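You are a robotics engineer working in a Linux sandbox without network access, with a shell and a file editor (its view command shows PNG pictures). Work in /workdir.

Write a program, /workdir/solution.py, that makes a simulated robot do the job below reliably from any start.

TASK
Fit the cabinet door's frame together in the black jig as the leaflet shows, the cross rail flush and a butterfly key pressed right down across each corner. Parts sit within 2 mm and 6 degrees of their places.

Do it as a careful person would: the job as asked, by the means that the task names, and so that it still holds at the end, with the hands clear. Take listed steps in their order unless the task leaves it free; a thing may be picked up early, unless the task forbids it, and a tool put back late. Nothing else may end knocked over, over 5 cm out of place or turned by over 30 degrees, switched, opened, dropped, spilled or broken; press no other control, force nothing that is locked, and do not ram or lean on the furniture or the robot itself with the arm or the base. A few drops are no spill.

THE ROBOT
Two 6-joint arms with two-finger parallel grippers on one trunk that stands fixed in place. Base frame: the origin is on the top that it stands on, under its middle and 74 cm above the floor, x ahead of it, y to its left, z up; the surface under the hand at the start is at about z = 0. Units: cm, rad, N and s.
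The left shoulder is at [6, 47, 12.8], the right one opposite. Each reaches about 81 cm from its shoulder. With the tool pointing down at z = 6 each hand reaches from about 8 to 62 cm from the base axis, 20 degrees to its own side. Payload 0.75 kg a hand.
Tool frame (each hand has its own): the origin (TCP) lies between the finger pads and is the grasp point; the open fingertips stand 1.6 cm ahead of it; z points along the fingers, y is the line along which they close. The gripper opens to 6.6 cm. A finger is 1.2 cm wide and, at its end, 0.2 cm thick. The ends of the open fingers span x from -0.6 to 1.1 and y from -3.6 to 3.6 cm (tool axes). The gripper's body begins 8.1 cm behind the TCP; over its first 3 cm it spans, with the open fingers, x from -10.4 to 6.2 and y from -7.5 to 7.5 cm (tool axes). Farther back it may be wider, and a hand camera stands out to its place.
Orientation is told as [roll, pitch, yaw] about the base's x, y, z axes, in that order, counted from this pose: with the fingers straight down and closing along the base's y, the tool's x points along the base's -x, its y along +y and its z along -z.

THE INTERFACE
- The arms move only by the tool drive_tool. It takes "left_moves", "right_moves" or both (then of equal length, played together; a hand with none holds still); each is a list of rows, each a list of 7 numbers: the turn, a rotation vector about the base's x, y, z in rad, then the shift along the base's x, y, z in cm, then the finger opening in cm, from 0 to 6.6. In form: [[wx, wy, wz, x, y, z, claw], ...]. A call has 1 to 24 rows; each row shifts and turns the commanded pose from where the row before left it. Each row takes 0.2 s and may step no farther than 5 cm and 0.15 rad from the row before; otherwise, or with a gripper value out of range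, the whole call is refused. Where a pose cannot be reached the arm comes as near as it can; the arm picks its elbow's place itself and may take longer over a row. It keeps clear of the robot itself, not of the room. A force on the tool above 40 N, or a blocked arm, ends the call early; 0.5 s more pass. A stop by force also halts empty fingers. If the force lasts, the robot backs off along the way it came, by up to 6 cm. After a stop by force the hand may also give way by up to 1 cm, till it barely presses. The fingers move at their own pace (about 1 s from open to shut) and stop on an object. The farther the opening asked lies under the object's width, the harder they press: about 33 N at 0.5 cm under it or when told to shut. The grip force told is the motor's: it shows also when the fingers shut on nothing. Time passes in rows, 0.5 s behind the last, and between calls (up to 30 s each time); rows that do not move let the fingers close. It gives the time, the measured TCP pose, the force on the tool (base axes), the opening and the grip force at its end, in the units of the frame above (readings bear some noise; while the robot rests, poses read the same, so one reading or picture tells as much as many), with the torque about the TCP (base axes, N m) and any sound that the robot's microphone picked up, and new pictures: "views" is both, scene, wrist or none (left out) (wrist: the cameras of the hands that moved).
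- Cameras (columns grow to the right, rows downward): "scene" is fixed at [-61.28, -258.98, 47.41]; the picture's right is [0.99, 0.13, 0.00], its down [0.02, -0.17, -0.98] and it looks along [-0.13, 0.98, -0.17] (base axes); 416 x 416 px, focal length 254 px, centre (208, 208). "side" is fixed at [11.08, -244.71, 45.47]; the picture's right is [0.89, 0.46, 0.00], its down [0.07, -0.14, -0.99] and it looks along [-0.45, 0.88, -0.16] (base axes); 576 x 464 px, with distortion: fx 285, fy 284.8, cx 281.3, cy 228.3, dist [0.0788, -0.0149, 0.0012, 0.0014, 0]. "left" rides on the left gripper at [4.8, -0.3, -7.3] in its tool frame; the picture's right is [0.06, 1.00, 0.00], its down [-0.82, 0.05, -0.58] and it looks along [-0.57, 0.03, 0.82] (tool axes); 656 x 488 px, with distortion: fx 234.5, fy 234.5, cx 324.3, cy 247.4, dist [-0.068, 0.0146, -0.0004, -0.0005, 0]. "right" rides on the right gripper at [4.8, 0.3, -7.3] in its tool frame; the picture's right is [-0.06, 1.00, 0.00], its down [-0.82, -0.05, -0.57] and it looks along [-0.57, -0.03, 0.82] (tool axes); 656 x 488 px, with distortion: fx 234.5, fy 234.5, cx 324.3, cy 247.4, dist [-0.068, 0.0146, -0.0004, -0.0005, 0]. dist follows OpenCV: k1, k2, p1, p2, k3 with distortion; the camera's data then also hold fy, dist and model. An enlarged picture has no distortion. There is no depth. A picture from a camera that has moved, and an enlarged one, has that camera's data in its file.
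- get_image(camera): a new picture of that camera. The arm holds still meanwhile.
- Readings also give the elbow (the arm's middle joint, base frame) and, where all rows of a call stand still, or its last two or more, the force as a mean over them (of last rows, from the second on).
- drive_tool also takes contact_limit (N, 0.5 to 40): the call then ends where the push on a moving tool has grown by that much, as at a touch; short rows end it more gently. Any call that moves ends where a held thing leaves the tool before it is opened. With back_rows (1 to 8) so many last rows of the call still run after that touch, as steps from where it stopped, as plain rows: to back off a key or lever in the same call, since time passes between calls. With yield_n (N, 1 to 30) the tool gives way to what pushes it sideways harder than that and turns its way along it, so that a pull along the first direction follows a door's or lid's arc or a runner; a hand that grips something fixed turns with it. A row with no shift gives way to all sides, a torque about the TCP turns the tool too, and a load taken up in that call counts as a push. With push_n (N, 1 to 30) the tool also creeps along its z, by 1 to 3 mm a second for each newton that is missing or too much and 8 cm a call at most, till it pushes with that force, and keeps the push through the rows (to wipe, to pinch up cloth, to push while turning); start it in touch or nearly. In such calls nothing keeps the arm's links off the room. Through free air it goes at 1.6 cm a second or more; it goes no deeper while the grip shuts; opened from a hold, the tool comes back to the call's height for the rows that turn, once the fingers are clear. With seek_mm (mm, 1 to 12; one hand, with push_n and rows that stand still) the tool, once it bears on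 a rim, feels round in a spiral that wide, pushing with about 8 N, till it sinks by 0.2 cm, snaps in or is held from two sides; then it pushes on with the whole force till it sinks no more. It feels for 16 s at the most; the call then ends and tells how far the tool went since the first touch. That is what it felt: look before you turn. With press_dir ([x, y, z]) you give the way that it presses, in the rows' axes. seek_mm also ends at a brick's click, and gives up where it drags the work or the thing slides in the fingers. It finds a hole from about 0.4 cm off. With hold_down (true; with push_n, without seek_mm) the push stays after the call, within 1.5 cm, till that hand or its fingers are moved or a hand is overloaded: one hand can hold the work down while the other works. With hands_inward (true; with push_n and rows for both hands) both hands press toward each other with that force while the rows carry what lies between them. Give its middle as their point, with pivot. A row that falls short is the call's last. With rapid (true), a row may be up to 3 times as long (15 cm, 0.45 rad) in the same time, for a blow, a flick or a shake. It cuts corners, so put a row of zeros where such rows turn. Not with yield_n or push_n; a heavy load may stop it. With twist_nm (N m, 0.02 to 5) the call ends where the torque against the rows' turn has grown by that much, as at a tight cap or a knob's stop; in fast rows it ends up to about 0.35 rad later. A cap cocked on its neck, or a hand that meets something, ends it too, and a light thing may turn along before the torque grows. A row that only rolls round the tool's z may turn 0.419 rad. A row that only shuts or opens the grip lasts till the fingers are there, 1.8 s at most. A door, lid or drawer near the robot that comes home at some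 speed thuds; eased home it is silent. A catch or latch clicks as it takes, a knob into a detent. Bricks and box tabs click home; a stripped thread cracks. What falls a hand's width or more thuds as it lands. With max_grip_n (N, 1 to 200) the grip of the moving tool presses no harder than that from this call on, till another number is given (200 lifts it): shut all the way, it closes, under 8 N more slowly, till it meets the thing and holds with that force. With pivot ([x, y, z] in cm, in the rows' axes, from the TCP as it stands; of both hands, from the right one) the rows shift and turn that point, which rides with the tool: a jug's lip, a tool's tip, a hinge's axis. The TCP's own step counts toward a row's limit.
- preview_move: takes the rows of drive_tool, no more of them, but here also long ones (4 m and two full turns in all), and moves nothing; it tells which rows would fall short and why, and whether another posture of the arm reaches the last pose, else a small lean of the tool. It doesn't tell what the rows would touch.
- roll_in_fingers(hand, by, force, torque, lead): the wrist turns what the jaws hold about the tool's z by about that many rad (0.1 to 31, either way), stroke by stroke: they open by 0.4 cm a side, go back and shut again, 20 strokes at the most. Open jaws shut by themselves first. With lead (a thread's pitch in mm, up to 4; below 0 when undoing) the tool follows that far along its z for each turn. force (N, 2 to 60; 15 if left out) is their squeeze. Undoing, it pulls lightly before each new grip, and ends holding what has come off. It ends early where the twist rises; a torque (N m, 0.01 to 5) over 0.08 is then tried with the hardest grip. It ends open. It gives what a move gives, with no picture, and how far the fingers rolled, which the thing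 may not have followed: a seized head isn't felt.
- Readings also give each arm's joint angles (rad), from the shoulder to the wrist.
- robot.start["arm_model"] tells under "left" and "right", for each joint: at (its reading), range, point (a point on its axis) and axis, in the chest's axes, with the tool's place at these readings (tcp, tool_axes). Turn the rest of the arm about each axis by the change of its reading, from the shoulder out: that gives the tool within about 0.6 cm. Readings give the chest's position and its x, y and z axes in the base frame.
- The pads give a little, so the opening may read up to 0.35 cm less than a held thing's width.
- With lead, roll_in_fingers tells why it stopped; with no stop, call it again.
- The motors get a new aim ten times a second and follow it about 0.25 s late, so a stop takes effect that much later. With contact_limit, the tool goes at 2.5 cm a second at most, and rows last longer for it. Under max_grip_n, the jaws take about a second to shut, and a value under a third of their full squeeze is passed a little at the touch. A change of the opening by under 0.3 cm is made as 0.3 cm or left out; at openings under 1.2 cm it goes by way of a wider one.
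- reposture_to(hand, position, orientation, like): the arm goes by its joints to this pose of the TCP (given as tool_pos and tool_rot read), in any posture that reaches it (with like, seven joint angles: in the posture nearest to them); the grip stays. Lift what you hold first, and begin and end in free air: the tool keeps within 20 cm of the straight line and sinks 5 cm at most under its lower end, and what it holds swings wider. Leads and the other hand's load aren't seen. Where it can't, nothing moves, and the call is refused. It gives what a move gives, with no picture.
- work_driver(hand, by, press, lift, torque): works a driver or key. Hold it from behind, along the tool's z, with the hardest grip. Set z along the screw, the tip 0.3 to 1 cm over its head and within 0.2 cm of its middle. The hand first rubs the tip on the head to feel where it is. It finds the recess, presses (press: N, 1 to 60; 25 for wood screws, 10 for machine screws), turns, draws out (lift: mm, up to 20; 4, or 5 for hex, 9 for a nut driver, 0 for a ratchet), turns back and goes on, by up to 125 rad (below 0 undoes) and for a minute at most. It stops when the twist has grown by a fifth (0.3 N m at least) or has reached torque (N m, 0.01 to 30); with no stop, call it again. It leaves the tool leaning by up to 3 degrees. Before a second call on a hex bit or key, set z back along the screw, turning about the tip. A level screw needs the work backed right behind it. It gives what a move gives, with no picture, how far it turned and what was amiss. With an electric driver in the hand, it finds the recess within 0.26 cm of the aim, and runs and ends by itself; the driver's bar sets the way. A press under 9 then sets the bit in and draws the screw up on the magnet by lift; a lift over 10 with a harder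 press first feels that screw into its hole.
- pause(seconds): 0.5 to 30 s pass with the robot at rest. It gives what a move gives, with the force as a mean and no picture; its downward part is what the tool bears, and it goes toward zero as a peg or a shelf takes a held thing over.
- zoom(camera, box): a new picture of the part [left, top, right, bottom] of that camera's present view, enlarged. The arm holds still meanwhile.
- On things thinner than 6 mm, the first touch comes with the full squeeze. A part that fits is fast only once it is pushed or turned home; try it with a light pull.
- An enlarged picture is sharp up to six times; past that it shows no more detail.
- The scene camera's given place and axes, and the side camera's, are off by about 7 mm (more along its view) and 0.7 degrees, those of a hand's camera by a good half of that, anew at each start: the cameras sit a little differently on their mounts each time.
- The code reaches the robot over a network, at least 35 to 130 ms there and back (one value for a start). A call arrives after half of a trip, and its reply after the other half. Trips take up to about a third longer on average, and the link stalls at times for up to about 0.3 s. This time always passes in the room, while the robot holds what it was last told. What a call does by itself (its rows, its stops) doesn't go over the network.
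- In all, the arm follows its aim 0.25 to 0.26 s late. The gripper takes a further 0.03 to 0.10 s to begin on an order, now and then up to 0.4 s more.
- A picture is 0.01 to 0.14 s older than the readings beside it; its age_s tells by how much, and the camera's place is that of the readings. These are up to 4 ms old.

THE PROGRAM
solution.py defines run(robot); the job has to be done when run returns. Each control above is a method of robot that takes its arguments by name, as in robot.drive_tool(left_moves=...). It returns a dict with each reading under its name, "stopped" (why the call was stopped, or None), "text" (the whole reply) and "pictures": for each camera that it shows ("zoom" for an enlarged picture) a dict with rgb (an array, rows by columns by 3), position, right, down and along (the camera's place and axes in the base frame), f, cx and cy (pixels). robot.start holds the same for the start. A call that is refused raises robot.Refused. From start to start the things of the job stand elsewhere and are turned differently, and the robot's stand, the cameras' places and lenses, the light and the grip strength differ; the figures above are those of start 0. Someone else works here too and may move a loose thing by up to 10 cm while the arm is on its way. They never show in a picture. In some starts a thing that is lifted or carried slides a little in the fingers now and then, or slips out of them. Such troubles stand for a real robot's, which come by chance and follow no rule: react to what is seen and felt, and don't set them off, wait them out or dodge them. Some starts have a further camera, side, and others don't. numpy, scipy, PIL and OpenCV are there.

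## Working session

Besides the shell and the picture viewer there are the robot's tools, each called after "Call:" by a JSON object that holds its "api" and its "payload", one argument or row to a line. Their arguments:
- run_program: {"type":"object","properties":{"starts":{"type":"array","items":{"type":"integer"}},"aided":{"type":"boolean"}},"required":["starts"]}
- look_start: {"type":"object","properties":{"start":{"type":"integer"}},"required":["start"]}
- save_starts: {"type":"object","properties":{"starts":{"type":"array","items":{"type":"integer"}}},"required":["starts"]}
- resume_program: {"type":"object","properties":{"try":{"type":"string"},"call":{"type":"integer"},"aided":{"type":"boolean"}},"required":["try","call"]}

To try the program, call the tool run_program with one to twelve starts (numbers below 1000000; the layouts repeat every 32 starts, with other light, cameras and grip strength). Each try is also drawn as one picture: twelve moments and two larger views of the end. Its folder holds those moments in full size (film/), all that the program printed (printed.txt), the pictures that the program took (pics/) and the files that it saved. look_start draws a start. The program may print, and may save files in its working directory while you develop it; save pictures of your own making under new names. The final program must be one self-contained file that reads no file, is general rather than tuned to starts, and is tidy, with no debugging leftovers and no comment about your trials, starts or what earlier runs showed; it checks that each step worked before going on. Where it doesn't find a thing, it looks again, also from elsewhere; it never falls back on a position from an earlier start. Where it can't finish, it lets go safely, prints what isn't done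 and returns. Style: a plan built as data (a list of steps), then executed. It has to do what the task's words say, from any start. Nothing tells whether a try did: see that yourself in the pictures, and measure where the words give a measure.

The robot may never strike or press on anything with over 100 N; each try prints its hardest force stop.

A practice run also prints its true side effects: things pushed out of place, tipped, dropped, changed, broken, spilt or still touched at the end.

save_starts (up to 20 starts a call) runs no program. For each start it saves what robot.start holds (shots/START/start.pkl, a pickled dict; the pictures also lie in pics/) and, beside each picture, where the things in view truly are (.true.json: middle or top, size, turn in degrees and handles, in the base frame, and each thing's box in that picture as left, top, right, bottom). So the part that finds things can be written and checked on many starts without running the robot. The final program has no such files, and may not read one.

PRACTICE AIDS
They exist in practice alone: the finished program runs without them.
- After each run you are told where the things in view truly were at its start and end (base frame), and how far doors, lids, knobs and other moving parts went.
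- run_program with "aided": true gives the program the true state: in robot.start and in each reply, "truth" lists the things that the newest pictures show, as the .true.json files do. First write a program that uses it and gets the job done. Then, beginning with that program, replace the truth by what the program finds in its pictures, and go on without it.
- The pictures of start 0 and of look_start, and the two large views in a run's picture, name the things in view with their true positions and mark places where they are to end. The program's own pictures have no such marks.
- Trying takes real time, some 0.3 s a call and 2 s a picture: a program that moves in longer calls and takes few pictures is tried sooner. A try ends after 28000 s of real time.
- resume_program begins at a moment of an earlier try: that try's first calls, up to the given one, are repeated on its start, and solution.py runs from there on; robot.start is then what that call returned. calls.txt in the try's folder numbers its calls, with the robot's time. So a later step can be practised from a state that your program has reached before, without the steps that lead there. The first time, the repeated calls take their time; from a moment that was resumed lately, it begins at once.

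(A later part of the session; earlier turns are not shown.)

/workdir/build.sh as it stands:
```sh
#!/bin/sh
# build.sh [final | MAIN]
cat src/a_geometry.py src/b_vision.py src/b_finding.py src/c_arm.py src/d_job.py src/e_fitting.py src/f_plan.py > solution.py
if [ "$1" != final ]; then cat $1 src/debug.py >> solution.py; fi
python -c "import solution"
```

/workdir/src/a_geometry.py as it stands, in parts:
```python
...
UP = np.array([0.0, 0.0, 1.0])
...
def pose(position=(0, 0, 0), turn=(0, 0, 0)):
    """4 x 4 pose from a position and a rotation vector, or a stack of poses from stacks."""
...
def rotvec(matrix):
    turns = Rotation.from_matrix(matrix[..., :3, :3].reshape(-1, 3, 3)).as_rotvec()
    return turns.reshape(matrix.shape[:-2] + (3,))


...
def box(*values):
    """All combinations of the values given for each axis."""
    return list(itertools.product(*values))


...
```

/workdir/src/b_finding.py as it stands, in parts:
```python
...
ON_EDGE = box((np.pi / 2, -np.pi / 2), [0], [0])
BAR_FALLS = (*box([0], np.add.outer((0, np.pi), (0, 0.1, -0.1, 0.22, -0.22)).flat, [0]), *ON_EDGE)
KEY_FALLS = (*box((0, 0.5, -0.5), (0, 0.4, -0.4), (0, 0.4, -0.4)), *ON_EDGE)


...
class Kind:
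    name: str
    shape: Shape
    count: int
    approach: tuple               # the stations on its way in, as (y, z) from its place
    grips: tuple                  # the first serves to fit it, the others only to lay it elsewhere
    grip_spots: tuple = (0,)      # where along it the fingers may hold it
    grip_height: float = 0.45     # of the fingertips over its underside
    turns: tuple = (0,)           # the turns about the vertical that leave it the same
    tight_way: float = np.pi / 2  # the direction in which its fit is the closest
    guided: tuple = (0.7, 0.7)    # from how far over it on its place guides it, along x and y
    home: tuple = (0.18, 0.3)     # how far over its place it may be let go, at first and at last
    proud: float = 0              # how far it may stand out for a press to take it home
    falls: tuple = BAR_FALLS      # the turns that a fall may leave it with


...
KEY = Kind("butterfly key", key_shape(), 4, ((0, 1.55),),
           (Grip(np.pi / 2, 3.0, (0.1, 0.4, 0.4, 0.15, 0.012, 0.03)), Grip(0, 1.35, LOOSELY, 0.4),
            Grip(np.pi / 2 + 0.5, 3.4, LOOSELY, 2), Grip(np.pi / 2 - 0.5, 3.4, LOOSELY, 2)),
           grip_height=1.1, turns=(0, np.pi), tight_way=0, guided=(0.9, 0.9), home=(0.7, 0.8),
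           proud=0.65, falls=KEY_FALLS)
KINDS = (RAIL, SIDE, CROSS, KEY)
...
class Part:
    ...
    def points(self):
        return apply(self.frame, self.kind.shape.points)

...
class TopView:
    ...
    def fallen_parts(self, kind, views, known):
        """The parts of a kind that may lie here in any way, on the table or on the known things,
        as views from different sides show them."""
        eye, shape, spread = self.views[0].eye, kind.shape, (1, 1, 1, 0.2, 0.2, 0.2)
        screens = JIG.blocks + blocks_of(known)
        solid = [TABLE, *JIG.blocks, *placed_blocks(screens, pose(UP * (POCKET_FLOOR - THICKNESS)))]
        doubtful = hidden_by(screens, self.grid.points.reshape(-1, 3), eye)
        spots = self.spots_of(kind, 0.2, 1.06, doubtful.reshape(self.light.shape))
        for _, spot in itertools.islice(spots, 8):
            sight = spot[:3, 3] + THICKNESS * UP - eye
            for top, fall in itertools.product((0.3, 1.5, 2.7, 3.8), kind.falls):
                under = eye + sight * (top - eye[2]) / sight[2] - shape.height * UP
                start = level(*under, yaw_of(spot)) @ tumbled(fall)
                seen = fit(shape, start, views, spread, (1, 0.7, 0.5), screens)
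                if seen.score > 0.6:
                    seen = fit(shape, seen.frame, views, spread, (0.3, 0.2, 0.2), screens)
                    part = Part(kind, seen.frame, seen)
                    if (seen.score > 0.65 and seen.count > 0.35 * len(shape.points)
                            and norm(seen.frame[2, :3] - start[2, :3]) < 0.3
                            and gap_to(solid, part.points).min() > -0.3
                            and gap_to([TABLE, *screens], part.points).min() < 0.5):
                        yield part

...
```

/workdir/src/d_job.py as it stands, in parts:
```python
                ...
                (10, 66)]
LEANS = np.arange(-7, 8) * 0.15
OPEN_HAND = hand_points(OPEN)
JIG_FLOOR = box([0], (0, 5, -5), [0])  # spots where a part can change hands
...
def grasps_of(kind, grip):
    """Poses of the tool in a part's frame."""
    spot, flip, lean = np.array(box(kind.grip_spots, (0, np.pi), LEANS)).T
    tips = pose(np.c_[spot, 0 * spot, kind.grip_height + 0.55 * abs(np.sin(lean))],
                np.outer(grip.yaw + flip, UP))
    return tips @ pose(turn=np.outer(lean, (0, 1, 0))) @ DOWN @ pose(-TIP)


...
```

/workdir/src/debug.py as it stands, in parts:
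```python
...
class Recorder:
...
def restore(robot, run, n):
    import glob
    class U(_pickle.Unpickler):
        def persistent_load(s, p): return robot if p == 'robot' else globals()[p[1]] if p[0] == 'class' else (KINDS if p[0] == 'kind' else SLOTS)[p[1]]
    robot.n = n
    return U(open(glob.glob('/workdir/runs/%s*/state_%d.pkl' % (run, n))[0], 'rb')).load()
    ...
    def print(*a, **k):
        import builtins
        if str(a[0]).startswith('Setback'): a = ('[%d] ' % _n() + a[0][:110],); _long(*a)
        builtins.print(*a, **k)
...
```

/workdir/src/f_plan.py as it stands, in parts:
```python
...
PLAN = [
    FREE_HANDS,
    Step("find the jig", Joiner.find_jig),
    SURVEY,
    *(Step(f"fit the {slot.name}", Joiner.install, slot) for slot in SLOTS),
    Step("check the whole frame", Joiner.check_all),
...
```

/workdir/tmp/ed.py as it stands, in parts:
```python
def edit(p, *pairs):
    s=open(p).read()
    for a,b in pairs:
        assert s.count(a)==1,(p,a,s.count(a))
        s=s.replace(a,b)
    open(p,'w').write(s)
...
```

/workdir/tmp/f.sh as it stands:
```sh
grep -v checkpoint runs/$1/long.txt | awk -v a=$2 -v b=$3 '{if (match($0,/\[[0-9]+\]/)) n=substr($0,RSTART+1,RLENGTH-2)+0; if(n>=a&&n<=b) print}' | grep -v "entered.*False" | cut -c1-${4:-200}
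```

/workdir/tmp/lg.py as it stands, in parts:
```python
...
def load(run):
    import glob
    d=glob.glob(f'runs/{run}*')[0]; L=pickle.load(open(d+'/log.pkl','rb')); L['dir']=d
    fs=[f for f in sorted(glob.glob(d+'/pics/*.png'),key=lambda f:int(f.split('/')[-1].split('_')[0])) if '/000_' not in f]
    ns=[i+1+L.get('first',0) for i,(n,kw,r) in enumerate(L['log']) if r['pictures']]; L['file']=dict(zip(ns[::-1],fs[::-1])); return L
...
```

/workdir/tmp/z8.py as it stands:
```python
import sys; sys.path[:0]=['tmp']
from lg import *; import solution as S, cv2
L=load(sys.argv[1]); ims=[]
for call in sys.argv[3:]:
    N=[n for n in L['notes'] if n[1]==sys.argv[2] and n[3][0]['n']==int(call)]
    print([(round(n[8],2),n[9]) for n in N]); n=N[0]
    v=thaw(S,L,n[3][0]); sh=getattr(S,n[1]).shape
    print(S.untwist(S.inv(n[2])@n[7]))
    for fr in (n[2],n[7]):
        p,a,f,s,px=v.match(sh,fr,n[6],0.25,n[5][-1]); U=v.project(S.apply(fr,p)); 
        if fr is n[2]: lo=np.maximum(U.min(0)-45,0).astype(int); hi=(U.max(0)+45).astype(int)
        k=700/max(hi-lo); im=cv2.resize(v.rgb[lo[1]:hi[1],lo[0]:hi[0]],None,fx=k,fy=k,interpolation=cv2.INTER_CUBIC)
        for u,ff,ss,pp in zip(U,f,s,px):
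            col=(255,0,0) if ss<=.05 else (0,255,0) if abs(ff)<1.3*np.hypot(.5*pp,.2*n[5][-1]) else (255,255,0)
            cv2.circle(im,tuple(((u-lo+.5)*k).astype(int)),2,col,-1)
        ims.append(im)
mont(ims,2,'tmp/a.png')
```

```bash
cd /workdir; cat > tmp/e6.py <<'E'
import sys; sys.path[:0]=['tmp']
from ed import *
edit('src/d_job.py',
("LEANS = np.arange(-7, 8) * 0.15\n",""),
("""    spot, flip, lean = np.array(box(kind.grip_spots, (0, np.pi), LEANS)).T
""","""    leans = np.arange(-kind.most_lean, kind.most_lean + 0.01, 0.15)
    spot, flip, lean = np.array(box(kind.grip_spots, (0, np.pi), leans)).T
"""))
edit('src/b_finding.py',
("    turns: tuple = (0,) ","    most_lean: float = 0.75       # of the hand, about the line along which the fingers close\n    turns: tuple = (0,) "),
("""           grip_height=1.1, turns=(0, np.pi), tight_way=0, guided=(0.9, 0.9), home=(0.7, 0.8),
           proud=0.65, falls=KEY_FALLS)""","""           grip_height=1.1, most_lean=1.05, turns=(0, np.pi), tight_way=0, guided=(0.9, 0.9),
           home=(0.7, 0.8), proud=0.65, falls=KEY_FALLS)"""),
("BAR_FALLS = (","ON_END = rotvec(pose(turn=np.outer(np.arange(6) * np.pi / 6, UP)) @ pose(turn=(0, np.pi / 2, 0)))\nBAR_FALLS = ("),
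(", *ON_EDGE)\n\n",", *ON_EDGE, *ON_END)\n\n"),
("""        for _, spot in itertools.islice(spots, 8):
            sight""","""        middle = self.grid.points.mean((0, 1))
        spots = sorted(itertools.islice(spots, 20),
                       key=lambda spot: 0.015 * norm(spot[1][:3, 3] - middle) - spot[0])
        for _, spot in spots[:8]:
            sight"""))
E
python tmp/e6.py; ./build.sh; export OMP_NUM_THREADS=1 OPENBLAS_NUM_THREADS=1; cat tmp/c3.py | head -30; (nohup python tmp/k3.py 48 > tmp/k3.out 2>&1 &) ; timeout 400 python tmp/c3.py 056_start31:589 056_start31:420 059_start137:447 059_start142:595
```

```text
"""replay searches: c3.py RUN:call:kind ..."""
import sys,glob,time; sys.path[:0]=['tmp']
from lg import *; import solution as S
class R: pass
for a in sys.argv[1:]:
    run,call=a.split(':'); call=int(call); L=load(run)
    st=sorted(int(f.split('_')[-1][:-4]) for f in glob.glob(L['dir']+'/state_*.pkl')); n0=max(s for s in st if s<call-1)
    j,kind,spot,yaw=S.restore(R(),run,n0)
    N=[n for n in L['notes'] if n[1]=='JIG' and n0<n[3][0]['n']<=call]
    vs=[thaw(S,L,n[3][0]) for n in N[:2]]
    known=[*j.fitted.values(),*(p for p in j.loose if p.kind is not kind)]
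    log=[]; old=S.fit
    def fit(*a,**k):
        f=S._fit(*a,**k)
        if a[4][-1]==0.2: log.append(f)
        return f
    S.fit=fit; t=time.process_time()
    P=sorted(S.TopView(vs[:1],spot-24,spot+24).fallen_parts(kind,vs,known),key=lambda p:-p.seen.evidence); S.fit=old
    print(a,kind.name,'cpu %.0f'%(time.process_time()-t))
    for p0 in S.distinct(known+P)[len(known):]:
        seen=set()
        for p in P:
            f=[f for f in log if f.frame is p.frame][0]
            if S.norm(p.frame[:3,3]-p0.frame[:3,3])<4 and abs(p.roll) not in seen:
                seen.add(abs(p.roll)); print('   roll',p.roll,p.frame[:3,3].round(1),'up',p.frame[2,:3].round(2),'score %.2f count %d merit %.0f'%(f.score,f.count,(f.score-.5)*f.count))
        print()
056_start31:589 butterfly key cpu 26
   roll 0 [ -1.5 -34.4  -1.6] up [ 0.01 -0.    1.  ] score 0.96 count 235 merit 108

   roll -2 [-12.4 -31.4  -0. ] up [-1.   -0.01 -0.03] score 0.86 count 232 merit 84
   roll 0 [-12.4 -31.2  -0.2] up [-1.   -0.02  0.02] score 0.80 count 232 merit 69
   roll -1 [-12.4 -31.2  -0.2] up [-1.   -0.02  0.02] score 0.80 count 232 merit 69

   roll 0 [-16.1 -35.2  -1.6] up [-0.   -0.02  1.  ] score 0.88 count 209 merit 78
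   roll 1 [-16.5 -35.6  -0.4] up [-0.02  0.96 -0.27] score 0.69 count 224 merit 43

056_start31:420 butterfly key cpu 30
   roll 0 [ -1.6 -34.5  -1.3] up [ 0.01 -0.03  1.  ] score 0.98 count 244 merit 116

   roll 0 [-16.1 -35.2  -1.2] up [-0.   -0.01  1.  ] score 0.89 count 209 merit 82

   roll 1 [ -8.7 -31.   -0.5] up [-0.01  1.   -0.04] score 0.90 count 196 merit 79
   roll 0 [ -7.7 -30.9  -1.1] up [-0.   -0.36  0.93] score 0.74 count 192 merit 46

059_start137:447 butterfly key cpu 26
   roll -1 [-16.4   2.9  -0.6] up [ 0.01 -1.    0.  ] score 0.81 count 189 merit 59

059_start142:595 butterfly key cpu 26
   roll 0 [-7.6 11.1  1.5] up [0.11 0.59 0.8 ] score 0.79 count 196 merit 57
   roll -1 [-6.4  9.8  2.1] up [ 0.08 -0.99 -0.12] score 0.69 count 164 merit 31
```

```bash
cd /workdir; grep -h -A3 "span 1.[34]" runs/*/long.txt | grep -E "span 1|load w" | awk '/span/{for(i=1;i<=NF;i++) if($i=="lean") l=$(i+1)} /load w/{print l, $4}' | sort | uniq -c; sleep 420; cat tmp/k3.out
```

```text
      2 0.00 1.12
      3 0.00 1.13
      1 0.00 1.15
      2 0.15 1.15
      1 0.15 1.22
      1 0.30 1.2
      1 0.30 1.22
      1 0.45 1.22
      1 0.45 1.26
      1 0.45 1.32
```

```bash
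cd /workdir; sed -i 's/Grip(0, 1.35, LOOSELY, 0.4)/Grip(0, 1.45, LOOSELY, 0.4)/' src/b_finding.py; for i in $(seq 56); do pgrep -f k3.py >/dev/null || break; sleep 10; done; cat tmp/k3.out
```

```text
(0, 'flank', [12.0, 3.0, 1.0], [-18.0, 3.0], 'ok 7.0 lean 0.90 span 3.0', 78)
9 end [43.0, 3.0, 2.0] [12.0, 3.0] FAIL take inf 2
18 flank [28.0, 3.0, 3.0] [-3.0, 3.0] FAIL take inf 2
23 end [40.0, -2.0, 3.0] [4.0, 3.0] FAIL take inf 2
28 flank [46.0, 14.0, 1.0] [15.0, 14.0] FAIL take inf 2
44 flank [17.0, -28.0, 1.0] [-19.0, -23.0] FAIL take inf 2
flank 22 of 25
end 21 of 23
cpu [49.  56.3 78. ] ['ok 7.0 lean 0.90 span 3.0', 'ok 6.3 lean 1.05 span 3.0', 'ok 7.4 lean 0.90 span 3.0', 'ok 6.8 lean 0.90 span 1.4', 'ok 7.1 lean 0.90 span 3.0', 'ok 6.8 lean 0.90 span 1.4', 'ok 6.1 lean 1.05 span 3.0', 'ok 6.7 lean 0.75 span 1.4', 'ok 6.4 lean 0.60 span 3.0', 'FAIL take inf', 'ok 6.2 lean 0.60 span 3.0', 'ok 6.7 lean 0.75 span 1.4']
```

```bash
cd /workdir; ls runs/056_start31/state_* | sed 's/.*_//;s/.pkl//' | sort -n | tr '\n' ' '; grep checkpoint runs/056_start31/long.txt | tr '\n' ';'; wc -l runs/056_start31/calls.txt; sed -n '1p;$p' runs/056_start31/calls.txt
```

```text
371 416 420 475 542 585 589 595 599 642 648 673 == checkpoint setback 371;== checkpoint search 416;== checkpoint far right key 420;== checkpoint gauge 475;== checkpoint setback 542;== checkpoint search 585;== checkpoint search 589;== checkpoint near right key 595;== checkpoint setback 599;== checkpoint search 642;== checkpoint near right key 648;== checkpoint gauge 673;708 runs/056_start31/calls.txt
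1 0.8 s reposture_to
708 1183.7 s drive_tool
```

```bash
cd /workdir; cat > tmp/mkresume.sh <<'E'
cat > tmp/main.py <<F
_plain = run
def run(robot):
    j = restore(robot, '$1', $2); j = j[0] if isinstance(j, tuple) else j; real = Joiner
    for a in j.arms: a.robot = robot
    def once(r): globals()['Joiner'] = real; return j
    globals()['Joiner'] = once; del PLAN[1]; _plain(robot)
F
./build.sh tmp/main.py
E
sh tmp/mkresume.sh 056_start31 542
```

```text
(no output)
```

Call:
{"api": "resume_program", "payload": {
  "try": "056_start31",
  "call": 542,
  "aided": true
}}

```text
start 31: the program ran to its end; ended at 1940 s after 573 calls; force stops 0; side effects: none; picture: runs/060_start31/film.png
truly, at the start (base frame, cm): long maple rail middle [36.8, 20.7, 0.9], turned 1.0 degrees; long maple rail middle [32.3, 27.7, 0.9], turned 1.0 degrees; short maple side middle [16.9, -20.6, 0.9], turned 0.0 degrees; short maple side middle [30.5, -27.4, 0.9], turned -177.0 degrees; walnut cross rail middle [35.3, 36.8, 0.9], turned 172.0 degrees; walnut butterfly key middle [17.4, -27.7, 1.0], turned 7.0 degrees; walnut butterfly key middle [14.9, -35.2, 1.0], turned 136.0 degrees; walnut butterfly key middle [29.5, -34.5, 1.0], turned -108.0 degrees; walnut butterfly key middle [41.0, -35.9, 1.0], turned 139.0 degrees; cabinet door leaflet middle [55.2, -6.7, 13.3], turned -96.0 degrees
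truly, at the end (base frame, cm): long maple rail middle [23.5, 0.0, 2.4], turned -90.0 degrees; long maple rail middle [38.5, -0.1, 2.4], turned 90.0 degrees; short maple side middle [31.0, -11.0, 2.4], turned 0.0 degrees; short maple side middle [31.1, 11.0, 2.4], turned 180.0 degrees; walnut cross rail middle [31.0, 0.0, 2.4], turned -1.0 degrees; walnut butterfly key middle [38.3, -10.9, 3.1], turned 45.0 degrees; walnut butterfly key middle [23.7, -10.8, 3.1], turned 135.0 degrees; walnut butterfly key middle [23.8, 10.9, 3.1], turned 45.0 degrees; walnut butterfly key middle [38.3, 10.8, 3.1], turned 133.0 degrees; spindle knob middle [33.0, 66.0, 18.7], turned -90.0 degrees; clamping washer middle [33.0, 66.0, 17.0], turned -90.0 degrees; worn sanding sleeve middle [33.0, 66.0, 12.4], turned -90.0 degrees; new sanding sleeve middle [26.0, 48.5, 3.8], turned -90.0 degrees; maple guide bar middle [24.5, -82.0, 0.9], turned 0.0 degrees; blue scrap tray middle [29.0, 88.5, 1.8], turned -90.0 degrees
[589] survey bbb tall 2 cal [14, 14]
[592] Setback in 'fit the far left key': the butterfly key is no longer where it was
[640] survey bbb tall 2 cal [14, 16]
?s ?b ?s ?b ?s ?b [672] Setback in 'fit the far left key': the far left key is not in its place
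[728] survey sbbb tall 2 cal [24, 18]
[728] TURN short side -2
s9/0 s13/0 b10/0 b9/1 b9/0 b10/1 b11/0 The frame is fitted together.
calls 1115 real 819 s, cpu 283 s
```

```bash
cd /workdir; sh tmp/f.sh 060_start31 0 660 170 | grep -v confirm; sh tmp/mkresume.sh 059_start137 399
```

```text
  [589] search butterfly key -12 -31 -0 cpu 28 -1.4 -34.5 -1.6 t0.02 | -16.1 -35.3 -1.6 t0.02 | -12.4 -31.4 -0.0 t1.56
[589] survey bbb tall 2 cal [14, 14]
[589] far left key right span 1.4 cost -13.2 lean 0.90 spot 0.0 RELAY 0 5 0
[592] Setback in 'fit the far left key': the butterfly key is no longer where it was
  [640] entered butterfly key K0.88/78 K0.29/55 K0.36/42 -0.07 -0.05 -0.24 0.08 -0.01 -0.00 True
  [640] search butterfly key -12 -31 -0 cpu 26 -12.3 -31.4 -0.2 t1.56 | -1.4 -34.6 -1.6 t0.05 | 7.2 10.8 0.4 t0.08
[640] survey bbb tall 2 cal [14, 16]
```

Call:
{"api": "resume_program", "payload": {
  "try": "059_start137",
  "call": 399,
  "aided": true
}}

```text
start 137: the program ran to its end; ended at 1155 s after 366 calls; force stops 0; side effects: none; picture: runs/061_start137/film.png
truly, at the start (base frame, cm): long maple rail middle [23.8, 21.7, 0.9], turned -3.0 degrees; long maple rail middle [31.5, 29.5, 0.9], turned 0.0 degrees; short maple side middle [33.9, -43.1, 0.9], turned -16.0 degrees; short maple side middle [8.1, -18.1, 0.9], turned 24.0 degrees; walnut cross rail middle [7.7, 29.7, 0.9], turned 12.0 degrees; walnut butterfly key middle [30.9, -21.4, 1.0], turned -119.0 degrees; walnut butterfly key middle [42.8, -31.2, 1.0], turned -7.0 degrees; walnut butterfly key middle [41.6, -23.7, 1.0], turned 163.0 degrees; cabinet door leaflet middle [56.7, -3.7, 13.3], turned -89.0 degrees
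truly, at the end (base frame, cm): long maple rail middle [38.5, 0.0, 2.4], turned 90.0 degrees; long maple rail middle [23.5, 0.0, 2.4], turned -90.0 degrees; short maple side middle [31.0, -11.0, 2.4], turned 0.0 degrees; short maple side middle [31.0, 11.0, 2.4], turned -180.0 degrees; walnut cross rail middle [31.0, 0.0, 2.4], turned 0.0 degrees; walnut butterfly key middle [23.7, -10.8, 3.1], turned 135.0 degrees; walnut butterfly key middle [38.3, 10.8, 3.1], turned 135.0 degrees; walnut butterfly key middle [38.3, -10.8, 3.1], turned -136.0 degrees; walnut butterfly key middle [23.7, 10.8, 3.1], turned 45.0 degrees; worn sanding sleeve middle [33.0, 66.0, 12.4], turned -90.0 degrees; new sanding sleeve middle [26.0, 48.5, 3.8], turned -90.0 degrees; maple guide bar middle [24.5, -82.0, 0.9], turned 0.0 degrees
[447] survey bbbb tall 2 cal [16, 8]
b9/0 b20/0 b10/0 b10/0 b11/0 b13/1 The frame is fitted together.
calls 765 real 399 s, cpu 90 s
```

```bash
cd /workdir; python tmp/z8.py 060_start31 KEY 592; sh tmp/f.sh 060_start31 640 800 170 | grep -v "confirm.*True" | cut -c1-150 | head -24; python - <<'E'
import sys; sys.path[:0]=['tmp']
from lg import *
L=load('060_start31'); f=L['first']; last={}
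for i,(n,kw,r) in enumerate(L['log']):
    t=r.get('truth') if r['pictures'] else None
    if t and 585<i+f+1<740:
        s=[(x['centre'],x['tilt']) for x in (t['things'] if isinstance(t,dict) else t) if 'side' in x['name'] and x['centre'][1]>-5]
        if s and s!=last: print(i+f+1,s); last=s
print([(i+f+1,r.get('left_contact_force')[2],r.get('left_tool_pos')[2]) for i,(n,kw,r) in enumerate(L['log']) if 643<i+f+1<662])
E
```

```text
[(np.float64(0.42), 55), (np.float64(0.41), 56), (np.float64(0.25), 56), (np.float64(0.39), 75), (np.float64(0.24), 110)]
[ 0.276  0.738  0.081  0.     0.    -0.01 ]
  [640] entered butterfly key K0.88/78 K0.29/55 K0.36/42 -0.07 -0.05 -0.24 0.08 -0.01 -0.00 True
  [640] search butterfly key -12 -31 -0 cpu 26 -12.3 -31.4 -0.2 t1.56 | -1.4 -34.6 -1.6 t0.05 | 7.2 10.8 0.4 t0.08
[640] survey bbb tall 2 cal [14, 16]
  [663] confirm left side False S0.22/433 S0.20/466 0.17 -0.12 -0.12 -0.002 0.028 0.001
  [663] confirm far left key False K0.35/170 K0.35/189 -0.04 0.00 -0.11 -0.008 -0.003 0.005
  [667] confirm left side False S0.18/463 S0.20/460 0.19 -0.03 -0.05 -0.002 0.016 -0.004
  [667] confirm far left key False K0.48/163 K0.41/188 -0.03 -0.01 -0.36 -0.002 0.016 0.001
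  [672] confirm left side False S0.16/452 S0.17/458 0.03 -0.16 -0.01 0.025 0.025 -0.002
  [672] confirm far left key False K0.41/167 K0.41/186 -0.10 0.11 -0.24 -0.008 0.010 -0.001
[672] Setback in 'fit the far left key': the far left key is not in its place
  [717] search butterfly key -12 -31 -0 cpu 25 -12.3 -31.3 -0.2 t1.56 | -1.4 -34.6 -1.6 t0.05 | -16.1 -35.2 -1.6 t0.01
  [724] search butterfly key 7 11 1 cpu 24 -12.3 -31.3 -0.2 t1.56 | -1.4 -34.6 -1.6 t0.05 | -16.1 -35.2 -1.6 t0.01
  [728] search short side 0 0 0 cpu 17 8.7 3.4 3.7 t3.13
[728] survey sbbb tall 2 cal [24, 18]
[728] TURN short side -2
  handover left cost 4.6 | lean 0.45 spot 3.0 | lean 0.60 spot 0.0 -4 -0 29
  [731] locate S0.94/140 -0.05 -0.01 0.01 -0.00
  [735] locate S0.76/142 0.02 -0.02 -0.01 0.00
  [743] load w 3.9 S0.54/108 S0.75/108 S0.75/108 S0.78/107 -0.008 0.051 -0.154 0.003 0.005 0.016
  [746] load w 3.9 S0.96/106 S0.95/106 S0.94/108 S0.71/103 -0.025 -0.010 0.002 -0.005 -0.000 0.001
  [749] locate S1.00/230 -0.09 -0.01 -0.05 -0.00
  [751] locate S1.00/225 0.01 0.03 0.01 -0.00
  [758] load w 3.9 S0.99/170 S0.99/170 S0.99/170 S0.51/193 -0.017 0.068 -0.010 -0.002 -0.003 0.002
  [783] search short side -18 -15 -1 cpu 12 -18.5 -15.4 -1.5 t0.01
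587 [([30.9, 11.0, 2.4], 0)]
661 [([38.4, -2.3, 21.0], 7)]
663 [([39.7, 3.4, 4.2], 180)]Traceback (most recent call last):
  File "<stdin>", line 9, in <module>
TypeError: 'NoneType' object is not subscriptable
```

View /workdir/tmp/a.png

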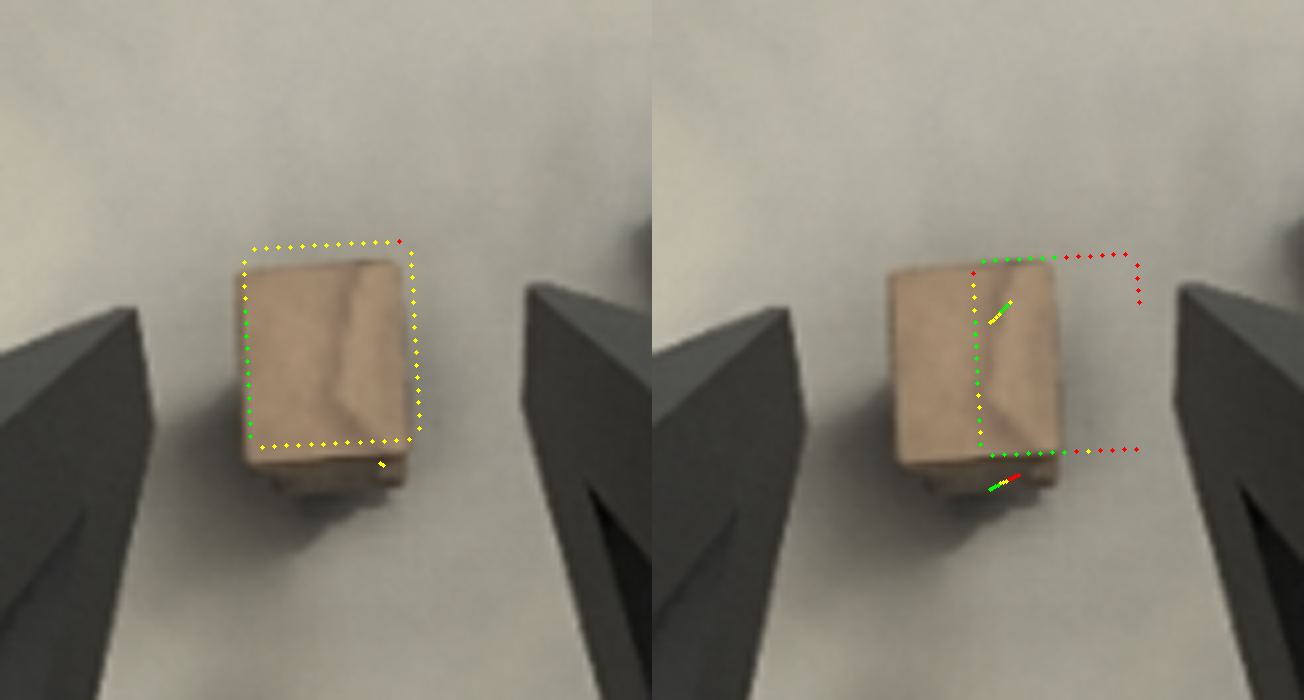

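```bash
cd /workdir && wc -l src/*.py && cat build.sh && ls runs | tail -20
```

```text
  304 src/a_geometry.py
  187 src/b_finding.py
  160 src/b_vision.py
  331 src/c_arm.py
  342 src/d_job.py
  118 src/debug.py
  328 src/e_fitting.py
   51 src/f_plan.py
 1821 total
#!/bin/sh
# build.sh [final | MAIN]
cat src/a_geometry.py src/b_vision.py src/b_finding.py src/c_arm.py src/d_job.py src/e_fitting.py src/f_plan.py > solution.py
if [ "$1" != final ]; then cat $1 src/debug.py >> solution.py; fi
python -c "import solution"
058_start116
058_start118
058_start121
058_start122
058_start125
058_start127
059_start130
059_start131
059_start136
059_start137
059_start139
059_start140
059_start142
059_start144
059_start145
059_start147
059_start149
059_start151
060_start31
061_start137
```

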